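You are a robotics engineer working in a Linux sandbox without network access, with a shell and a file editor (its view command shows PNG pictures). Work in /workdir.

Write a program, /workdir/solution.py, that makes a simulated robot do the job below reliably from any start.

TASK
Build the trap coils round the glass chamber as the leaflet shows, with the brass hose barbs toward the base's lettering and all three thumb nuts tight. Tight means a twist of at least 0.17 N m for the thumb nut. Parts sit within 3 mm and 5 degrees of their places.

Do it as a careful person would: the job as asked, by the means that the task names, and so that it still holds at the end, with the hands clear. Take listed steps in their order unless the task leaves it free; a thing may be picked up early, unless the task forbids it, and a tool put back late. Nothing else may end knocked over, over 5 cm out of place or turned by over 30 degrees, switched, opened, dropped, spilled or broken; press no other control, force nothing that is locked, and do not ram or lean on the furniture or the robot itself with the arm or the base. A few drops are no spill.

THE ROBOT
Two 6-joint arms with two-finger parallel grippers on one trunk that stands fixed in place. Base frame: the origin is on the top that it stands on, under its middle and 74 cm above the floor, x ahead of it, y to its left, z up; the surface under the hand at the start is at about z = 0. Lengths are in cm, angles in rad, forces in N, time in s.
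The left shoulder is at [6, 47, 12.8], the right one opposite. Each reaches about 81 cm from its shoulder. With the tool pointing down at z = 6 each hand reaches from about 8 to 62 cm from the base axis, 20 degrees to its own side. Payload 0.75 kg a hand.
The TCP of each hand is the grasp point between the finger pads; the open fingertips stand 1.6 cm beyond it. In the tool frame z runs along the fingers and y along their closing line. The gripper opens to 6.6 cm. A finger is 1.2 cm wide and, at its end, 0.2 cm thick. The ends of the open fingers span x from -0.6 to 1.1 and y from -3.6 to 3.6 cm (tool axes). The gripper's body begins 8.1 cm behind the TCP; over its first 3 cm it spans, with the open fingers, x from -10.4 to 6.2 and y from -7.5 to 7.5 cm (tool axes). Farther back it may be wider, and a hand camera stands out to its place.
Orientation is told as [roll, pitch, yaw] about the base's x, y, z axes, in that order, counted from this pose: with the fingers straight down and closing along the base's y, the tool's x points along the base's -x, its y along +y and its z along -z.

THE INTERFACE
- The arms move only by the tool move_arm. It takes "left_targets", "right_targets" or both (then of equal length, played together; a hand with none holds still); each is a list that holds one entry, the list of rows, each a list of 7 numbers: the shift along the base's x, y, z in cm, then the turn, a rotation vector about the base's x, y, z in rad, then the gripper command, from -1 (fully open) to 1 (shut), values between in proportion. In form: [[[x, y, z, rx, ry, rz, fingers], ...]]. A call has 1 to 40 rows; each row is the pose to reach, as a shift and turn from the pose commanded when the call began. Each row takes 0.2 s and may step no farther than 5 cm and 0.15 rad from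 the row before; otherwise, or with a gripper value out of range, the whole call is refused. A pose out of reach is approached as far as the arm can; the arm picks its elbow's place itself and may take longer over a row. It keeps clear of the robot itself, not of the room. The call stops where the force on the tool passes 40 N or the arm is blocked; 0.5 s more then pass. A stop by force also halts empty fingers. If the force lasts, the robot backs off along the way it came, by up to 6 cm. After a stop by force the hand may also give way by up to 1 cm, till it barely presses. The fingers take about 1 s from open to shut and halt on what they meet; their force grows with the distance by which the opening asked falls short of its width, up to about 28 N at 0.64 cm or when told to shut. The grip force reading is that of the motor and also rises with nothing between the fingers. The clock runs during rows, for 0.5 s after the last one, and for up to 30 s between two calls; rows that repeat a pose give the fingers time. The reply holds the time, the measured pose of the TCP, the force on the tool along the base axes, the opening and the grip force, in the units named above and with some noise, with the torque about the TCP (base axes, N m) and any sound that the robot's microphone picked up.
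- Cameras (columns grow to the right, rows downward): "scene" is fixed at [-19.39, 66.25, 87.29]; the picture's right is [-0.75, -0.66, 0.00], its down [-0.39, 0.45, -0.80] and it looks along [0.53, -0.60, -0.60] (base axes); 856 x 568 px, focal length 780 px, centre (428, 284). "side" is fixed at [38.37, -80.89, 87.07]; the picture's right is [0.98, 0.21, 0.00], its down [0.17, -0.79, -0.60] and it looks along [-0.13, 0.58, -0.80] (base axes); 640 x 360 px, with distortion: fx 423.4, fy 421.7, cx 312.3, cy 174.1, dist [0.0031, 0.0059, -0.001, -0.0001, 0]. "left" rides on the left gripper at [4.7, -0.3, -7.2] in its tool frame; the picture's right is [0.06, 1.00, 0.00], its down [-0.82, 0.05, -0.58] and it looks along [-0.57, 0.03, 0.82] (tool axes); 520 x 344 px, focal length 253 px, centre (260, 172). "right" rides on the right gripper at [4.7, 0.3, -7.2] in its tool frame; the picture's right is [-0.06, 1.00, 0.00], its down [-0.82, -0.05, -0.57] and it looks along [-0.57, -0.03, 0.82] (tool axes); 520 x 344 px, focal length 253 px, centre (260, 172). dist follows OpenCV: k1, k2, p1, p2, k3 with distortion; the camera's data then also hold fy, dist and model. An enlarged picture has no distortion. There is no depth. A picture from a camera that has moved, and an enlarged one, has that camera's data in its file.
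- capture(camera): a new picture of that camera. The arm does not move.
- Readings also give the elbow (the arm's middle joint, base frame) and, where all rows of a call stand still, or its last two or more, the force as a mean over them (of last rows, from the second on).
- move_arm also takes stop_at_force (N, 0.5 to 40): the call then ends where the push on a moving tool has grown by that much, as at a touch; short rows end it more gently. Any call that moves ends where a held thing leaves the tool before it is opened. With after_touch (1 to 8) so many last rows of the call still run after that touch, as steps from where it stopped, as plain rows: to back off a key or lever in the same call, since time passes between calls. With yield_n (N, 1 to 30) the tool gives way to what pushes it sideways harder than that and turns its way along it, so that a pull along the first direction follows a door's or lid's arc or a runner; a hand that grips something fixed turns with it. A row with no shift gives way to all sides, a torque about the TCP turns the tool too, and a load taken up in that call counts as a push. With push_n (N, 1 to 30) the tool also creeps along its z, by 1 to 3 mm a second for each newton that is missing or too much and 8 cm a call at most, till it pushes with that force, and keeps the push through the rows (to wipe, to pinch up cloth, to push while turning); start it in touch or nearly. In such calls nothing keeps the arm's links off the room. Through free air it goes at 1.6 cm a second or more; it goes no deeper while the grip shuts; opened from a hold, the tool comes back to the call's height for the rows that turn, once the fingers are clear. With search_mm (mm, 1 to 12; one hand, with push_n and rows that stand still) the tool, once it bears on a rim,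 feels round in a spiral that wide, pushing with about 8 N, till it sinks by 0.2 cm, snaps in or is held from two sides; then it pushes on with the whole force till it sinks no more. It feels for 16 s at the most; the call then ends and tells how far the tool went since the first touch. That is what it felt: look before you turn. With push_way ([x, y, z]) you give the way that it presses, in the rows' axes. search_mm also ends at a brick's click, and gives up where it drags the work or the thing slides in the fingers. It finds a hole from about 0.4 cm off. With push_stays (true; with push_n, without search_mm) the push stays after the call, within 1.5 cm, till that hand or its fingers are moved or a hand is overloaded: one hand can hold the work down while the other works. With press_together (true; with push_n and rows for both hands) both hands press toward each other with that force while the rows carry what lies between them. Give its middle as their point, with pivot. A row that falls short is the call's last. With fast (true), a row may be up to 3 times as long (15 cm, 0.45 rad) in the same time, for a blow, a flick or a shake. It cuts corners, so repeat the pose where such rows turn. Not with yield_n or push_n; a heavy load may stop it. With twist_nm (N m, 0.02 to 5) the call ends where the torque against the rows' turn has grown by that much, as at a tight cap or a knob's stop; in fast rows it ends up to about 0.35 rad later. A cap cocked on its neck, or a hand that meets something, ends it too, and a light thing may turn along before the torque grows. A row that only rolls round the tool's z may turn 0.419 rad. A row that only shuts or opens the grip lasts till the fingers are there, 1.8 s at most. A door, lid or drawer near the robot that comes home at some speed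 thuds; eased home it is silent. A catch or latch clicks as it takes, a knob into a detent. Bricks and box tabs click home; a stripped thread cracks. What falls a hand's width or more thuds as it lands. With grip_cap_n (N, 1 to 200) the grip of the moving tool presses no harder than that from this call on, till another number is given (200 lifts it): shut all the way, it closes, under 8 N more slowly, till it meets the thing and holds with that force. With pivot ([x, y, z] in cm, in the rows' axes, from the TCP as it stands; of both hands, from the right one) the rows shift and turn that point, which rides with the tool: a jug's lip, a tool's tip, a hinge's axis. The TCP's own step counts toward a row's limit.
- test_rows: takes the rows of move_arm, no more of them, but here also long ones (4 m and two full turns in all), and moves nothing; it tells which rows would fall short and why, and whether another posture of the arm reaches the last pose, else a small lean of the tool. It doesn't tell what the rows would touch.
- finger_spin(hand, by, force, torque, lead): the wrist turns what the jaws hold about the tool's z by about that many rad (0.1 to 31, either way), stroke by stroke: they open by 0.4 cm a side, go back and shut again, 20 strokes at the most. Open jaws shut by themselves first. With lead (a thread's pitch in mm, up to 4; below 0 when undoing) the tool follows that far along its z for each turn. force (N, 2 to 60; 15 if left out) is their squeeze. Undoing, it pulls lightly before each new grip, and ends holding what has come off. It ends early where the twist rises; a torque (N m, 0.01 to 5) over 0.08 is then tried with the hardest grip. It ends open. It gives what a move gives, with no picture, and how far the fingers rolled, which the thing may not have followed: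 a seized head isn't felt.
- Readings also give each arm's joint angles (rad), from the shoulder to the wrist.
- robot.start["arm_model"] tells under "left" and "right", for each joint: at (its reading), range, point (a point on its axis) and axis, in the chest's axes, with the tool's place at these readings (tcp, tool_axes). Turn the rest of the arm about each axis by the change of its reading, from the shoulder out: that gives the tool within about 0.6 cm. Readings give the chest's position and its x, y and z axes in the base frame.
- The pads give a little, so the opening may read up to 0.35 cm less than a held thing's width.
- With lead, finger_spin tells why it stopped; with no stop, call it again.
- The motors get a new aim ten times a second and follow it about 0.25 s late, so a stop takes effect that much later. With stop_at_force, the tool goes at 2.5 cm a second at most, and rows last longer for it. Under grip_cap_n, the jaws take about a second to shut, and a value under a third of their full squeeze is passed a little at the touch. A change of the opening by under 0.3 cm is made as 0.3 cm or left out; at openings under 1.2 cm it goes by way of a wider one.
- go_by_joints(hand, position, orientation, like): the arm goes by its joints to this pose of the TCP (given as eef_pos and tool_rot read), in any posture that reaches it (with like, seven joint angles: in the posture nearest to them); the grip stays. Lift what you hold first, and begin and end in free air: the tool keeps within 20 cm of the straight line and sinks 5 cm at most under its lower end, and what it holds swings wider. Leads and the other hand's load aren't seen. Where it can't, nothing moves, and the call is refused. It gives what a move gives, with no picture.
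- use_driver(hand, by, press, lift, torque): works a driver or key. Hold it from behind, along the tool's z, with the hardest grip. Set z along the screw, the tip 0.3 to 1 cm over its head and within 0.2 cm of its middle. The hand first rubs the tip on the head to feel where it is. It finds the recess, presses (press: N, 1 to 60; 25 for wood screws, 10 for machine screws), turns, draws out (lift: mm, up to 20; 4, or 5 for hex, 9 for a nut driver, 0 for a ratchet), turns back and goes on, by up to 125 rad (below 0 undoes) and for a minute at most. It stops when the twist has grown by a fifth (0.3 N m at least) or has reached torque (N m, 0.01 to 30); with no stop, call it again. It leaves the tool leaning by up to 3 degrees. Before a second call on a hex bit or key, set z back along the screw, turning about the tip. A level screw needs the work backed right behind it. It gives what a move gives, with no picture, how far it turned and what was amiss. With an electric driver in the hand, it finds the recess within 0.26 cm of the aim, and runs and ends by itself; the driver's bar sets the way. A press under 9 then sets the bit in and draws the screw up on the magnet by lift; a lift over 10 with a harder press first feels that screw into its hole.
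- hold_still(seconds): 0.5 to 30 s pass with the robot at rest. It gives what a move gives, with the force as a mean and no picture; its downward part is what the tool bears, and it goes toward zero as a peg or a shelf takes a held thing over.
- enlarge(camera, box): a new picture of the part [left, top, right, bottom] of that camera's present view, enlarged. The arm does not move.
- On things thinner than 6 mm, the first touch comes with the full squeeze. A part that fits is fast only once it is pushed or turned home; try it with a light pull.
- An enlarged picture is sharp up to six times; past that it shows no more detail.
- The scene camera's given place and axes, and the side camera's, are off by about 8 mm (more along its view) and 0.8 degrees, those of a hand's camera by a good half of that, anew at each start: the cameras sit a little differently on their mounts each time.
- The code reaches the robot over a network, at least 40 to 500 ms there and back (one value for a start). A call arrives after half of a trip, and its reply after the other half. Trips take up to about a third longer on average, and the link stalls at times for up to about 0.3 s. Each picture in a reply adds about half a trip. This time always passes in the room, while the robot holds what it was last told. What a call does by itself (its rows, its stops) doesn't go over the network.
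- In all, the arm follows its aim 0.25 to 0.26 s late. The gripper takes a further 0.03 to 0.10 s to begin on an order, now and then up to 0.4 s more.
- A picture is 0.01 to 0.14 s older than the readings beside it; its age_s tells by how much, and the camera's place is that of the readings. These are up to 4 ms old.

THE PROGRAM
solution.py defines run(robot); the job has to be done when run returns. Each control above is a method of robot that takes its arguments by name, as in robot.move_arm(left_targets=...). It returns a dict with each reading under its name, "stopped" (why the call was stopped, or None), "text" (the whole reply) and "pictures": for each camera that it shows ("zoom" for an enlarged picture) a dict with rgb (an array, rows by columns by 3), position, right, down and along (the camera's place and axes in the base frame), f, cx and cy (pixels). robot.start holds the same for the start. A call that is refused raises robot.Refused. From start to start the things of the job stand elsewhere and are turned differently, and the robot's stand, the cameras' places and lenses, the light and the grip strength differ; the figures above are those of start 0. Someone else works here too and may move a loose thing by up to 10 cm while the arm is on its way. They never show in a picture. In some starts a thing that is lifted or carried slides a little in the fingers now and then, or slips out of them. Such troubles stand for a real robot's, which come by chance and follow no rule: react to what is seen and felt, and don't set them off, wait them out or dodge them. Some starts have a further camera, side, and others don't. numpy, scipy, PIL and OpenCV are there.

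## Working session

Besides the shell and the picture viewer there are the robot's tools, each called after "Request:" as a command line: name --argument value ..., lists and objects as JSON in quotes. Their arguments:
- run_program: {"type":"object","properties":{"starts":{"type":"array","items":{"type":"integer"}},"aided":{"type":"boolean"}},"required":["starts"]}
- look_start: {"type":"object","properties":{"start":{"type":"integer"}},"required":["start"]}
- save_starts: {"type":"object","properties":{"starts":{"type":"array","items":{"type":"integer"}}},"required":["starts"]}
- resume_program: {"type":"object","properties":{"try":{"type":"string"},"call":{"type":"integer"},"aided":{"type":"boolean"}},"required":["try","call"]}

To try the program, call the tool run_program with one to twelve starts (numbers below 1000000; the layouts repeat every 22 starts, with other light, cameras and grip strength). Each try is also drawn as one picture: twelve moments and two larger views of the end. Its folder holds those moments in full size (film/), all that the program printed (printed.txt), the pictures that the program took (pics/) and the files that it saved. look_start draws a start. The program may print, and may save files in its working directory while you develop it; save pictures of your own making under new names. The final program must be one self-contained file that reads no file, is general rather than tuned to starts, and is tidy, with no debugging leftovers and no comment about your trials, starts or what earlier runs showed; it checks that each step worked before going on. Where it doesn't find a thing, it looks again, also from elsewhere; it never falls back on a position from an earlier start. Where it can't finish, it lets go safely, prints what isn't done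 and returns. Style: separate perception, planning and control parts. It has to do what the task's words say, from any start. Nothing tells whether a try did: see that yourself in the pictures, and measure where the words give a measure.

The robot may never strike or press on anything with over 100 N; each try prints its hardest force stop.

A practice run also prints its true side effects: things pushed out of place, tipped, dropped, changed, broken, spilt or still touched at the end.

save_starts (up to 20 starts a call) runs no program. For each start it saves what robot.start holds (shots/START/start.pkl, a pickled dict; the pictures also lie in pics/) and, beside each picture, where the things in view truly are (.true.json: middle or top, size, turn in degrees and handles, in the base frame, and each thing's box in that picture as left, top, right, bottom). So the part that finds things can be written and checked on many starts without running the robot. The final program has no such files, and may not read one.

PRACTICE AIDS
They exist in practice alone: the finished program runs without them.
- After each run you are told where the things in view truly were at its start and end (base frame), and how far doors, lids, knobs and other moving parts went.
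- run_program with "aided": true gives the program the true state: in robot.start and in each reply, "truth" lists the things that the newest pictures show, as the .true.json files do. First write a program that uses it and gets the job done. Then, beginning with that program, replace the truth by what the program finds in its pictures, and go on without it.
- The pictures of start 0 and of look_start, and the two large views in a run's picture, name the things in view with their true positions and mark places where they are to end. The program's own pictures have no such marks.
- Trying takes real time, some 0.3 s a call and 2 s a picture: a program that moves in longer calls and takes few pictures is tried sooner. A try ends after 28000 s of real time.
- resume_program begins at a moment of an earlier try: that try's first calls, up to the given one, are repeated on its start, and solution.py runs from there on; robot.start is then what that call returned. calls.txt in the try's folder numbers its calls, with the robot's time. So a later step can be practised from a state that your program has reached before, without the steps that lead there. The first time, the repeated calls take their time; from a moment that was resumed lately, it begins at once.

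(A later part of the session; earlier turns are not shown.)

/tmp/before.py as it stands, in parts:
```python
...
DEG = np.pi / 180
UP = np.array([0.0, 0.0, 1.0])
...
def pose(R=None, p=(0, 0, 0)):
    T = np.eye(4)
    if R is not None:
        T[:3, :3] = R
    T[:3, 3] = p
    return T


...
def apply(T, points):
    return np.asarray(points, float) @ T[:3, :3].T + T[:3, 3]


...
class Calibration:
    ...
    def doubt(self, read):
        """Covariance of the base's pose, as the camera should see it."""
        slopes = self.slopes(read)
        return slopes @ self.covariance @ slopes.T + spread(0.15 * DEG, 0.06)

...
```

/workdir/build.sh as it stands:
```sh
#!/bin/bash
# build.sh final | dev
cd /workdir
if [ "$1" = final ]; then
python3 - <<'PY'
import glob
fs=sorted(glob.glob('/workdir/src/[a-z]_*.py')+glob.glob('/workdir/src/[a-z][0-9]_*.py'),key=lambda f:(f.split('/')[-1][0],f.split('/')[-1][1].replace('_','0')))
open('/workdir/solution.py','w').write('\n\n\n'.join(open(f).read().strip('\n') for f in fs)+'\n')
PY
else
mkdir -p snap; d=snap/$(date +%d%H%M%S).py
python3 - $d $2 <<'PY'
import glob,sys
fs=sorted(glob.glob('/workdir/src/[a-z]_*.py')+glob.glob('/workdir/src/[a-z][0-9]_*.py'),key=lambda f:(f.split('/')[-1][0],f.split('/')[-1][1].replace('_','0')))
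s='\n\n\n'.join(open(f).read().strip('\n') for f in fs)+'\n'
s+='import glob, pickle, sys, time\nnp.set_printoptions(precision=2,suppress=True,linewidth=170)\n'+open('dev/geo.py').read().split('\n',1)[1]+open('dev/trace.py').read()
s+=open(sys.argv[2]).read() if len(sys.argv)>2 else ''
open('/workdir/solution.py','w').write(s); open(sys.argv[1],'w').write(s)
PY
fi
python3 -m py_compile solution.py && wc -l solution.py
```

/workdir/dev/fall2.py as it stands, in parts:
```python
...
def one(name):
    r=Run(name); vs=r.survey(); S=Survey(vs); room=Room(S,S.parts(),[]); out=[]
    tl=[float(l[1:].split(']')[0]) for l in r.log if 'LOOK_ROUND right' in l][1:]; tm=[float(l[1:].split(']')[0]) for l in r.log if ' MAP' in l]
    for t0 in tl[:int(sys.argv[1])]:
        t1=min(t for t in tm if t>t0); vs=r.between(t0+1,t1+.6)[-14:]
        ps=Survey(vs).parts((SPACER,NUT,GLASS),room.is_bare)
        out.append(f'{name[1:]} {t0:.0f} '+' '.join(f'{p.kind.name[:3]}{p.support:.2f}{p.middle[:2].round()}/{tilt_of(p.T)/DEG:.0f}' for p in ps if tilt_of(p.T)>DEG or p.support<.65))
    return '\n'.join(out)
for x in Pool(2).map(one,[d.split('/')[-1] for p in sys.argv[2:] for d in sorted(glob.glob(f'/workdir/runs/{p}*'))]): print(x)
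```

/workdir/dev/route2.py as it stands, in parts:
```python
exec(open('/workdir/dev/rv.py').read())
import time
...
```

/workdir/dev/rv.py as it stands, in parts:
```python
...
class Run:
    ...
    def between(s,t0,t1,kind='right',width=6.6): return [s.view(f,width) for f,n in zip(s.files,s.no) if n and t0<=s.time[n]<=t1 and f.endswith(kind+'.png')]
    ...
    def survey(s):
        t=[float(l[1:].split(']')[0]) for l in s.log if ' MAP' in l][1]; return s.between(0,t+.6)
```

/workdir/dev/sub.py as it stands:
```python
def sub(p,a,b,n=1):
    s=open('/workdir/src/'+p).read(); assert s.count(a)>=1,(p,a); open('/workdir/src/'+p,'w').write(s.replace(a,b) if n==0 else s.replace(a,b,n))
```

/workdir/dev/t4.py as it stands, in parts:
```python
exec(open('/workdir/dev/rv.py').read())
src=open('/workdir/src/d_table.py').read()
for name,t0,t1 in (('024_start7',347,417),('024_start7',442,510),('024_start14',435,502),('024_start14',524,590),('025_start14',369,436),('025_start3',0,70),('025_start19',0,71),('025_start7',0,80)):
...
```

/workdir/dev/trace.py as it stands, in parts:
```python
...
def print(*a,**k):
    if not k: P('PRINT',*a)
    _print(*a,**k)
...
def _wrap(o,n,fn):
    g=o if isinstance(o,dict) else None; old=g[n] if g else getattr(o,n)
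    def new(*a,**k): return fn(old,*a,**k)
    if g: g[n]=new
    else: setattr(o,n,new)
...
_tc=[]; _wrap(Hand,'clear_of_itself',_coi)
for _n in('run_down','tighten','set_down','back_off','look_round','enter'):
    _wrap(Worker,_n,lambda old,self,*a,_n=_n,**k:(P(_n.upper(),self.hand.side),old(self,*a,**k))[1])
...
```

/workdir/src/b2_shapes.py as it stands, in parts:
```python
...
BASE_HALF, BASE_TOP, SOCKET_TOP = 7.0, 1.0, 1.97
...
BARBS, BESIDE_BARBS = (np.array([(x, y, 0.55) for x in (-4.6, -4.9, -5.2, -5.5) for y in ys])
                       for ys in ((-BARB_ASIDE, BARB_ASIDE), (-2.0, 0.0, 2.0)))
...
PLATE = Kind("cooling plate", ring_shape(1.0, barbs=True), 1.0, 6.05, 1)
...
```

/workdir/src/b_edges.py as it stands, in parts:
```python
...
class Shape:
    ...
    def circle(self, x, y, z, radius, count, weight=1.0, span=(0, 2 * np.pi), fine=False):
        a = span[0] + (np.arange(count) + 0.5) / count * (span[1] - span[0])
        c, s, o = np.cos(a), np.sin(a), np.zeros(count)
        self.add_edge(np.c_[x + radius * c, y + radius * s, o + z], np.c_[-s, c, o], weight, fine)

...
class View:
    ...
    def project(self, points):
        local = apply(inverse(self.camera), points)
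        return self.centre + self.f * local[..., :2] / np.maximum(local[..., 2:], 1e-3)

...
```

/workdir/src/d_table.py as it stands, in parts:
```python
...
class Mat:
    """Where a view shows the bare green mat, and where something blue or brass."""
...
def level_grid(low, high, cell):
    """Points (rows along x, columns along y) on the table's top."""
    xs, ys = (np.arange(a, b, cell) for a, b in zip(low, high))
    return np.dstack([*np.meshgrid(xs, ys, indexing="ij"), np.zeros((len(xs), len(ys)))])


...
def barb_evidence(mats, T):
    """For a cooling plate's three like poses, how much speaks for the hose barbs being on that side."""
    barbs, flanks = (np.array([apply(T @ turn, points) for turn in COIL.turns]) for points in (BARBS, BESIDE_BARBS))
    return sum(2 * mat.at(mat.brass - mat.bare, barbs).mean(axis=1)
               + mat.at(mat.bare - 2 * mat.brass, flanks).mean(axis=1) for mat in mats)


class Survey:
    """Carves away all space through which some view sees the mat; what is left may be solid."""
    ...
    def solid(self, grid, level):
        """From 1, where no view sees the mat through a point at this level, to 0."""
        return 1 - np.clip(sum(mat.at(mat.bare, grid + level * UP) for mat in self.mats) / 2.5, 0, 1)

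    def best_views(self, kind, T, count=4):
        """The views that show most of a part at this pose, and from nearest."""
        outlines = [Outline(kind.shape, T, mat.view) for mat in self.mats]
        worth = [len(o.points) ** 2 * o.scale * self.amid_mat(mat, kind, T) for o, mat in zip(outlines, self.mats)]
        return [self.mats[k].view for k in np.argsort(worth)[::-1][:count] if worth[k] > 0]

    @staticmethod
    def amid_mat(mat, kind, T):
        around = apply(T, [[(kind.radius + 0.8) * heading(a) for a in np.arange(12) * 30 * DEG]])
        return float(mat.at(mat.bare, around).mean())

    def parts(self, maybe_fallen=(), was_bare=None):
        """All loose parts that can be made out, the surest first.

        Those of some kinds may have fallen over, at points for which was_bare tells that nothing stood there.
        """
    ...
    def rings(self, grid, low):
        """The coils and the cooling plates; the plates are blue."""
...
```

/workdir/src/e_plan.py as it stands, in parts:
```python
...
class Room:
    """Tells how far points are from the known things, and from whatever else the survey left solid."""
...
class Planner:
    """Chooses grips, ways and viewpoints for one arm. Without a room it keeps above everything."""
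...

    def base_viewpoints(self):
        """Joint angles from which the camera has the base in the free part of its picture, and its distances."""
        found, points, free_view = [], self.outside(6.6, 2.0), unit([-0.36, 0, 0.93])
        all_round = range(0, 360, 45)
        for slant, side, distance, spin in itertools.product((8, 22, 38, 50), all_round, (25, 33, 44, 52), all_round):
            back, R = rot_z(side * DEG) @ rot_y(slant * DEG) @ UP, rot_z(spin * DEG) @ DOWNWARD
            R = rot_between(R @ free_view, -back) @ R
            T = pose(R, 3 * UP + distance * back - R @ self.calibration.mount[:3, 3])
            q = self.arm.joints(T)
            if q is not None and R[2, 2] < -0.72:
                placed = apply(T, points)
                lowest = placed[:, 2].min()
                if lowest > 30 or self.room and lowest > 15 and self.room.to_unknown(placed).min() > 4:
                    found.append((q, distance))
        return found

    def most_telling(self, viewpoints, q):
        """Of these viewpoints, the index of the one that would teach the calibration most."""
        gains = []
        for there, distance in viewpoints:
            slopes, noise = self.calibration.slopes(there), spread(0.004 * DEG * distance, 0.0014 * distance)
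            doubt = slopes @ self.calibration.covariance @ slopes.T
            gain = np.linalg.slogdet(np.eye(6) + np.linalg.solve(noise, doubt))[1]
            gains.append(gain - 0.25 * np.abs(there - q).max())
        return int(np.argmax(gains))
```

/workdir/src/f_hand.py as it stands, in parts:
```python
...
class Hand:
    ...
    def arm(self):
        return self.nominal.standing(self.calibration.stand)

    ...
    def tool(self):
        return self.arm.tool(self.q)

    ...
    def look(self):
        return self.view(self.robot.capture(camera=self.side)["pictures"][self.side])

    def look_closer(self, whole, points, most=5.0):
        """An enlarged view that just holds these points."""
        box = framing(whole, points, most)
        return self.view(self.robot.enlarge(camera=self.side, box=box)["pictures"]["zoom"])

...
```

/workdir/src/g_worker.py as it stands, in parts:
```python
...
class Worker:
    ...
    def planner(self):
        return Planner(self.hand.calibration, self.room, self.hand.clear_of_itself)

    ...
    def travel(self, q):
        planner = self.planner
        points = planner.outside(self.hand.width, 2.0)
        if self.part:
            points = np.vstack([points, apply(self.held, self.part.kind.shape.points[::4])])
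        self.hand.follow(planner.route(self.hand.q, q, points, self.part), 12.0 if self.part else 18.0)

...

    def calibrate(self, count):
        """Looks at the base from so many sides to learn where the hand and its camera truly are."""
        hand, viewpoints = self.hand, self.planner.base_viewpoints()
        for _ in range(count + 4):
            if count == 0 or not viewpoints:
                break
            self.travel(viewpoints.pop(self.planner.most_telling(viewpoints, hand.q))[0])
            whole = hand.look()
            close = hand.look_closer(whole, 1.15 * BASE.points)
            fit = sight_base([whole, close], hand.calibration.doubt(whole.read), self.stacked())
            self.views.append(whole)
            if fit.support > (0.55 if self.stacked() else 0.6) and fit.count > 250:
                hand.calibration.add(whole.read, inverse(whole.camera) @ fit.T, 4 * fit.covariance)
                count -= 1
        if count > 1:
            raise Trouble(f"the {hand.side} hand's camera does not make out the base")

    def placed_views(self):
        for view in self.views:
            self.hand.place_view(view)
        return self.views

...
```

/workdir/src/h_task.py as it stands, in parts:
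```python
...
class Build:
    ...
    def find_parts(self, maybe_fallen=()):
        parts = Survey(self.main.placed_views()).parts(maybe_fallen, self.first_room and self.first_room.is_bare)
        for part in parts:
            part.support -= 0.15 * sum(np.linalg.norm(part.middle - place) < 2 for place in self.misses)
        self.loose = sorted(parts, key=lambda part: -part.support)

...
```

```bash
cd /workdir && cat > dev/barb.py <<'PY'
exec(open('/workdir/dev/rv.py').read())
from multiprocessing import Pool
def one(name):
    try:
        r=Run(name); out=[]
        sets=[r.survey()]
        tl=[float(l[1:].split(']')[0]) for l in r.log if 'LOOK_ROUND right' in l][1:]; tm=[float(l[1:].split(']')[0]) for l in r.log if ' MAP' in l]
        for t0 in tl[:1]: sets.append(r.between(t0+1,min(t for t in tm if t>t0)+.6)[-14:])
        for vs in sets:
            S=Survey(vs); grid=level_grid((-S.REACH,)*2,(S.REACH,)*2,S.CELL); low=S.solid(grid,.5); low[np.abs(grid).max(axis=2)<BASE_HALF+.1]=0
            for p in S.rings(grid,low):
                if p.kind is PLATE:
                    e=barb_evidence(S.mats,p.T); out.append(f'{e[0]-e[1:].max():.0f}')
            out.append('|')
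        return name[1:3]+'_'+name[9:]+': '+' '.join(out)
    except Exception as e: return name+' '+repr(e)[:50]
print(';  '.join(Pool(2).map(one,[d.split('/')[-1] for p in sys.argv[1:] for d in sorted(glob.glob(f'/workdir/runs/{p}*'))])))
PY
time python3 dev/barb.py 021 022 030
```

```text
21_10: 19 16 | 11 11 |;  21_11: 15 16 | |;  21_12: 33 19 | |;  21_13: 32 9 | 7 |;  21_2: 27 17 | 17 |;  21_3: 24 23 |;  21_4: 29 25 | |;  21_5: 28 25 | 17 |;  21_6: 19 23 | 10 6 |;  21_7: 20 24 |;  21_8: 29 28 | 18 |;  21_9: 18 21 | 14 |;  22_14: 38 36 |;  22_15: 50 17 |;  22_16: 20 34 |;  22_17: 51 30 | 16 15 |;  22_18: 32 21 | 2 |;  22_19: 31 47 |;  22_22: 29 35 |;  22_23: 38 47 |;  22_28: 39 39 | 8 4 |;  22_30: 62 59 |;  22_32: 24 25 | |;  22_35: 53 13 |;  30_24: 33 24 |;  30_25: 25 23 |;  30_26: 28 30 | 16 18 |;  30_27: 24 22 |;  30_29: 22 20 | 12 |;  30_31: 22 20 | |;  30_33: 19 16 |;  30_34: 23 17 |;  30_36: 23 25 |;  30_37: 33 15 |;  30_38: 20 15 |;  30_39: 47 37 | 19 |
real	1m8.358s
user	1m56.626s
sys	0m6.386s
```

```bash
cd /workdir && cat > dev/barb2.py <<'PY'
exec(open('/workdir/dev/rv.py').read())
rows=[]
for name in ('022_start18','022_start28','021_start6','021_start13'):
    r=Run(name)
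    tl=[float(l[1:].split(']')[0]) for l in r.log if 'LOOK_ROUND right' in l][1:]; tm=[float(l[1:].split(']')[0]) for l in r.log if ' MAP' in l]
    vs=r.between(tl[0]+1,min(t for t in tm if t>tl[0])+.6)[-14:]
    S=Survey(vs); grid=level_grid((-S.REACH,)*2,(S.REACH,)*2,S.CELL); low=S.solid(grid,.5); low[np.abs(grid).max(axis=2)<BASE_HALF+.1]=0
    ps=[(np.diff(np.sort(barb_evidence(S.mats,p.T)))[-1],p) for p in S.rings(grid,low) if p.kind is PLATE]
    m,p=min(ps,key=lambda a:a[0]); print(name,len(vs),p.T[:2,3].round(1),round(p.support,2),barb_evidence(S.mats,p.T).round(1))
    E=np.array([barb_evidence([mat],p.T) for mat in S.mats]); print(E.T.round(1))
    row=[]
    for v in S.best_views(PLATE,p.T,4):
        c=v.project(p.middle).round().astype(int); im=cv2.copyMakeBorder(v.rgb[...,::-1],70,70,70,70,cv2.BORDER_CONSTANT)[c[1]+20:c[1]+120,c[0]+20:c[0]+120]
        im=cv2.resize(im,None,fx=2.4,fy=2.4,interpolation=cv2.INTER_CUBIC)
        for q in v.project(apply(p.T,BARBS)): cv2.circle(im,tuple(((q-c+50.5)*2.4).astype(int)),1,(0,0,255),-1)
        row.append(im)
    rows.append(np.hstack(row+[np.zeros_like(im)]*(4-len(row))))
cv2.imwrite('/tmp/b.png',np.vstack(rows))
PY
python3 dev/barb2.py
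```

```text
022_start18 14 [-21.  -7.] 0.82 [ 2.6  0.2 -3.8]
[[ 0.8  0.1  0.1  0.   0.   0.   0.   1.5  0.   0.   0.   0.   0.   0. ]
 [ 0.2  0.   0.   0.   0.   0.   0.   0.   0.   0.   0.   0.   0.   0. ]
 [-1.   0.   0.   0.   0.   0.   0.  -0.9  0.   0.   0.  -1.  -1.   0. ]]
022_start28 14 [-19.7  -5. ] 0.89 [ 1.2 -3.2 -4. ]
[[ 1.2  0.   0.   0.   0.   0.   0.   0.   0.   0.   0.   0.   0.   0. ]
 [-1.   0.   0.   0.   0.   0.   0.  -1.   0.   0.   0.   0.  -1.2  0. ]
 [-1.  -1.  -1.   0.   0.   0.   0.  -1.   0.   0.   0.   0.   0.   0. ]]Traceback (most recent call last):
  File "/workdir/dev/barb2.py", line 14, in <module>
    im=cv2.resize(im,None,fx=2.4,fy=2.4,interpolation=cv2.INTER_CUBIC)
cv2.error: OpenCV(4.12.0) /io/opencv/modules/imgproc/src/resize.cpp:4208: error: (-215:Assertion failed) !ssize.empty() in function 'resize'
```

```bash
cd /workdir && python3 - <<'PY'
exec(open('dev/sub.py').read())
f='d_table.py'
sub(f,'''    @staticmethod
    def erase(parts, grid, low):''','''    def shows_barbs(self, part):
        """Whether the views leave no doubt at which side a cooling plate has its hose barbs."""
        evidence = barb_evidence(self.mats, part.T)
        return evidence[0] > evidence[1:].max() + 8

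    @staticmethod
    def erase(parts, grid, low):''')
f='e_plan.py'
sub(f,'''    def base_viewpoints(self):
        """Joint angles from which the camera has the base in the free part of its picture, and its distances."""
''','''    def viewpoints(self, target):
        """Joint angles from which the camera has a point in the free part of its picture, and its distances."""
''')
sub(f,"T = pose(R, 3 * UP + distance * back","T = pose(R, target + distance * back")
sub(f,'''    def most_telling(self, viewpoints, q):
        """Of these viewpoints, the index''','''    def overhead(self, target):
        """Joint angles for a near and steep look at a point, from a safe height; or None."""
        def cost(q):
            offset = (self.arm.tool(q) @ self.calibration.mount)[:3, 3] - target
            return offset[2] + 2 * np.hypot(*offset[:2]) + 2 * abs(q[5])

        return min((q for q, distance in self.viewpoints(target) if distance > 30), key=cost, default=None)

    def most_telling(self, viewpoints, q):
        """Of these viewpoints of the base, the index''')
f='g_worker.py'
sub(f,"self.planner.base_viewpoints()","self.planner.viewpoints(3 * UP)")
sub(f,'''    def calibrate(self, count):''','''    def look_again(self, part):
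        """Adds a view from above a part, and an enlargement of it, to those of the round."""
        q = self.planner.overhead(part.middle)
        if q is not None:
            self.travel(q)
            whole = self.hand.look()
            self.views += [whole, self.hand.look_closer(whole, apply(part.T, 1.5 * part.kind.shape.points))]

    def calibrate(self, count):''')
f='h_task.py'
sub(f,'''        parts = Survey(self.main.placed_views()).parts(maybe_fallen, self.first_room and self.first_room.is_bare)
''','''        """Lists the loose parts, after another look at any cooling plate whose hose barbs are in doubt."""
        was_bare = self.first_room and self.first_room.is_bare
        survey = Survey(self.main.placed_views())
        parts = survey.parts(maybe_fallen, was_bare)
        doubtful = [part for part in parts if part.kind is PLATE and not survey.shows_barbs(part)]
        for part in doubtful:
            self.main.look_again(part)
        if doubtful:
            parts = Survey(self.main.placed_views()).parts(maybe_fallen, was_bare)
''')
PY
./build.sh final; cat > dev/over.py <<'PY'
exec(open('/workdir/dev/rv.py').read())
import time
r=Run('022_start18'); S=Survey(r.survey()); room=Room(S,S.parts(),[])
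for rm in (room,None):
  P=Planner(r.cal,rm,None); print('shoulder',P.shoulder)
  for xy in ((-21,-7),(-25,-4),(-18,-14),(-22,5),(-5,19),(-3,-28),(-17,23),(-12,-24)):
    t=time.time(); q=P.overhead(np.array([*xy,.5])); 
    if q is None: print(xy,None); continue
    T=P.arm.tool(q); print(xy,(q/DEG).round(),'tcp',T[:3,3].round(),'r',np.linalg.norm(T[:2,3]-P.shoulder[:2]).round(),'cam',((T@r.cal.mount)[:3,3]-[*xy,0]).round(),f'{time.time()-t:.1f}s')
PY
python3 dev/over.py
```

```text
2192 solution.py
shoulder [-28.92 -28.25   0.  ]
(-21, -7) [ 85.   1.  89.  -9. 110.  -3.] tcp [-24.  -5.  25.] r 24.0 cam [-5.  0. 33.] 0.2s
(-25, -4) [ 90.  -2.  90.  -5. 107.   1.] tcp [-27.  -4.  25.] r 24.0 cam [-3. -3. 33.] 0.2s
(-18, -14) [ 48.   6.  87.   2. 117.   4.] tcp [-14. -10.  25.] r 23.0 cam [ 3.  3. 33.] 0.2s
(-22, 5) [ 79.  13.  73.  -2. 107. -12.] tcp [-22.   4.  25.] r 33.0 cam [-0. -5. 33.] 0.2s
(-5, 19) [49. 33. 50. 27. 90. 93.] tcp [-4. 14. 25.] r 49.0 cam [-0. -5. 33.] 0.2s
(-3, -28) [  6.  18.  71.  -2. 118.   7.] tcp [  1. -26.  25.] r 30.0 cam [ 3.  3. 33.] 0.2s
(-17, 23) [ 65.  44.  30.  24. 108.  69.] tcp [-15.  19.  25.] r 50.0 cam [-0. -5. 33.] 0.1s
(-12, -24) [ 37. -11. 100. -10. 111.  -7.] tcp [-13. -20.  25.] r 18.0 cam [-3.  3. 33.] 0.2s
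shoulder [-28.92 -28.25   0.  ]
(-21, -7) [ 85. -13.  78. -17. 120. -56.] tcp [-22. -10.  36.] r 19.0 cam [ 0. -6. 44.] 0.1s
(-25, -4) [ 51. -12.  80.  24. 118.  59.] tcp [-23.  -9.  36.] r 20.0 cam [-0. -6. 44.] 0.1s
(-18, -14) [ 70. -24.  85. -18. 119. -72.] tcp [-19. -17.  36.] r 15.0 cam [-0. -6. 44.] 0.1s
(-22, 5) [ 88.   9.  57. -17. 120. -52.] tcp [-23.   2.  36.] r 30.0 cam [-0. -6. 44.] 0.1s
(-5, 19) [  77.   35.   23.  -26.  108. -112.] tcp [-10.  16.  36.] r 48.0 cam [-4. -4. 44.] 0.1s
(-3, -28) [ 35.  -5.  75. -28. 118. -65.] tcp [ -6. -23.  36.] r 23.0 cam [-4.  4. 44.] 0.1s
(-17, 23) [ 63.  29.  33.  24. 102. 115.] tcp [-16.  17.  36.] r 47.0 cam [-0. -6. 44.] 0.1s
(-12, -24) [-28. -30.  90.  26. 121.  73.] tcp [-17. -26.  36.] r 12.0 cam [-6.  0. 44.] 0.2s
```

```bash
cd /workdir && python3 - <<'PY'
s=open('dev/trace.py').read()
s=s.replace("for _n in('run_down',","""_wrap(Survey,'shows_barbs',lambda old,self,part:(P('  barbs',len(self.mats),part.T[:2,3].round(),barb_evidence(self.mats,part.T)),old(self,part))[1])
def _la(old,self,part):
    old(self,part); P('LOOK_AGAIN',[barb_evidence([Mat(v)],part.T) for v in self.views[-2:]])
_wrap(Worker,'look_again',_la)
for _n in('run_down',""",1)
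open('dev/trace.py','w').write(s)
PY
./build.sh dev; rm -rf snap/src_032; cp -r src snap/src_032
```

```text
2353 solution.py
```

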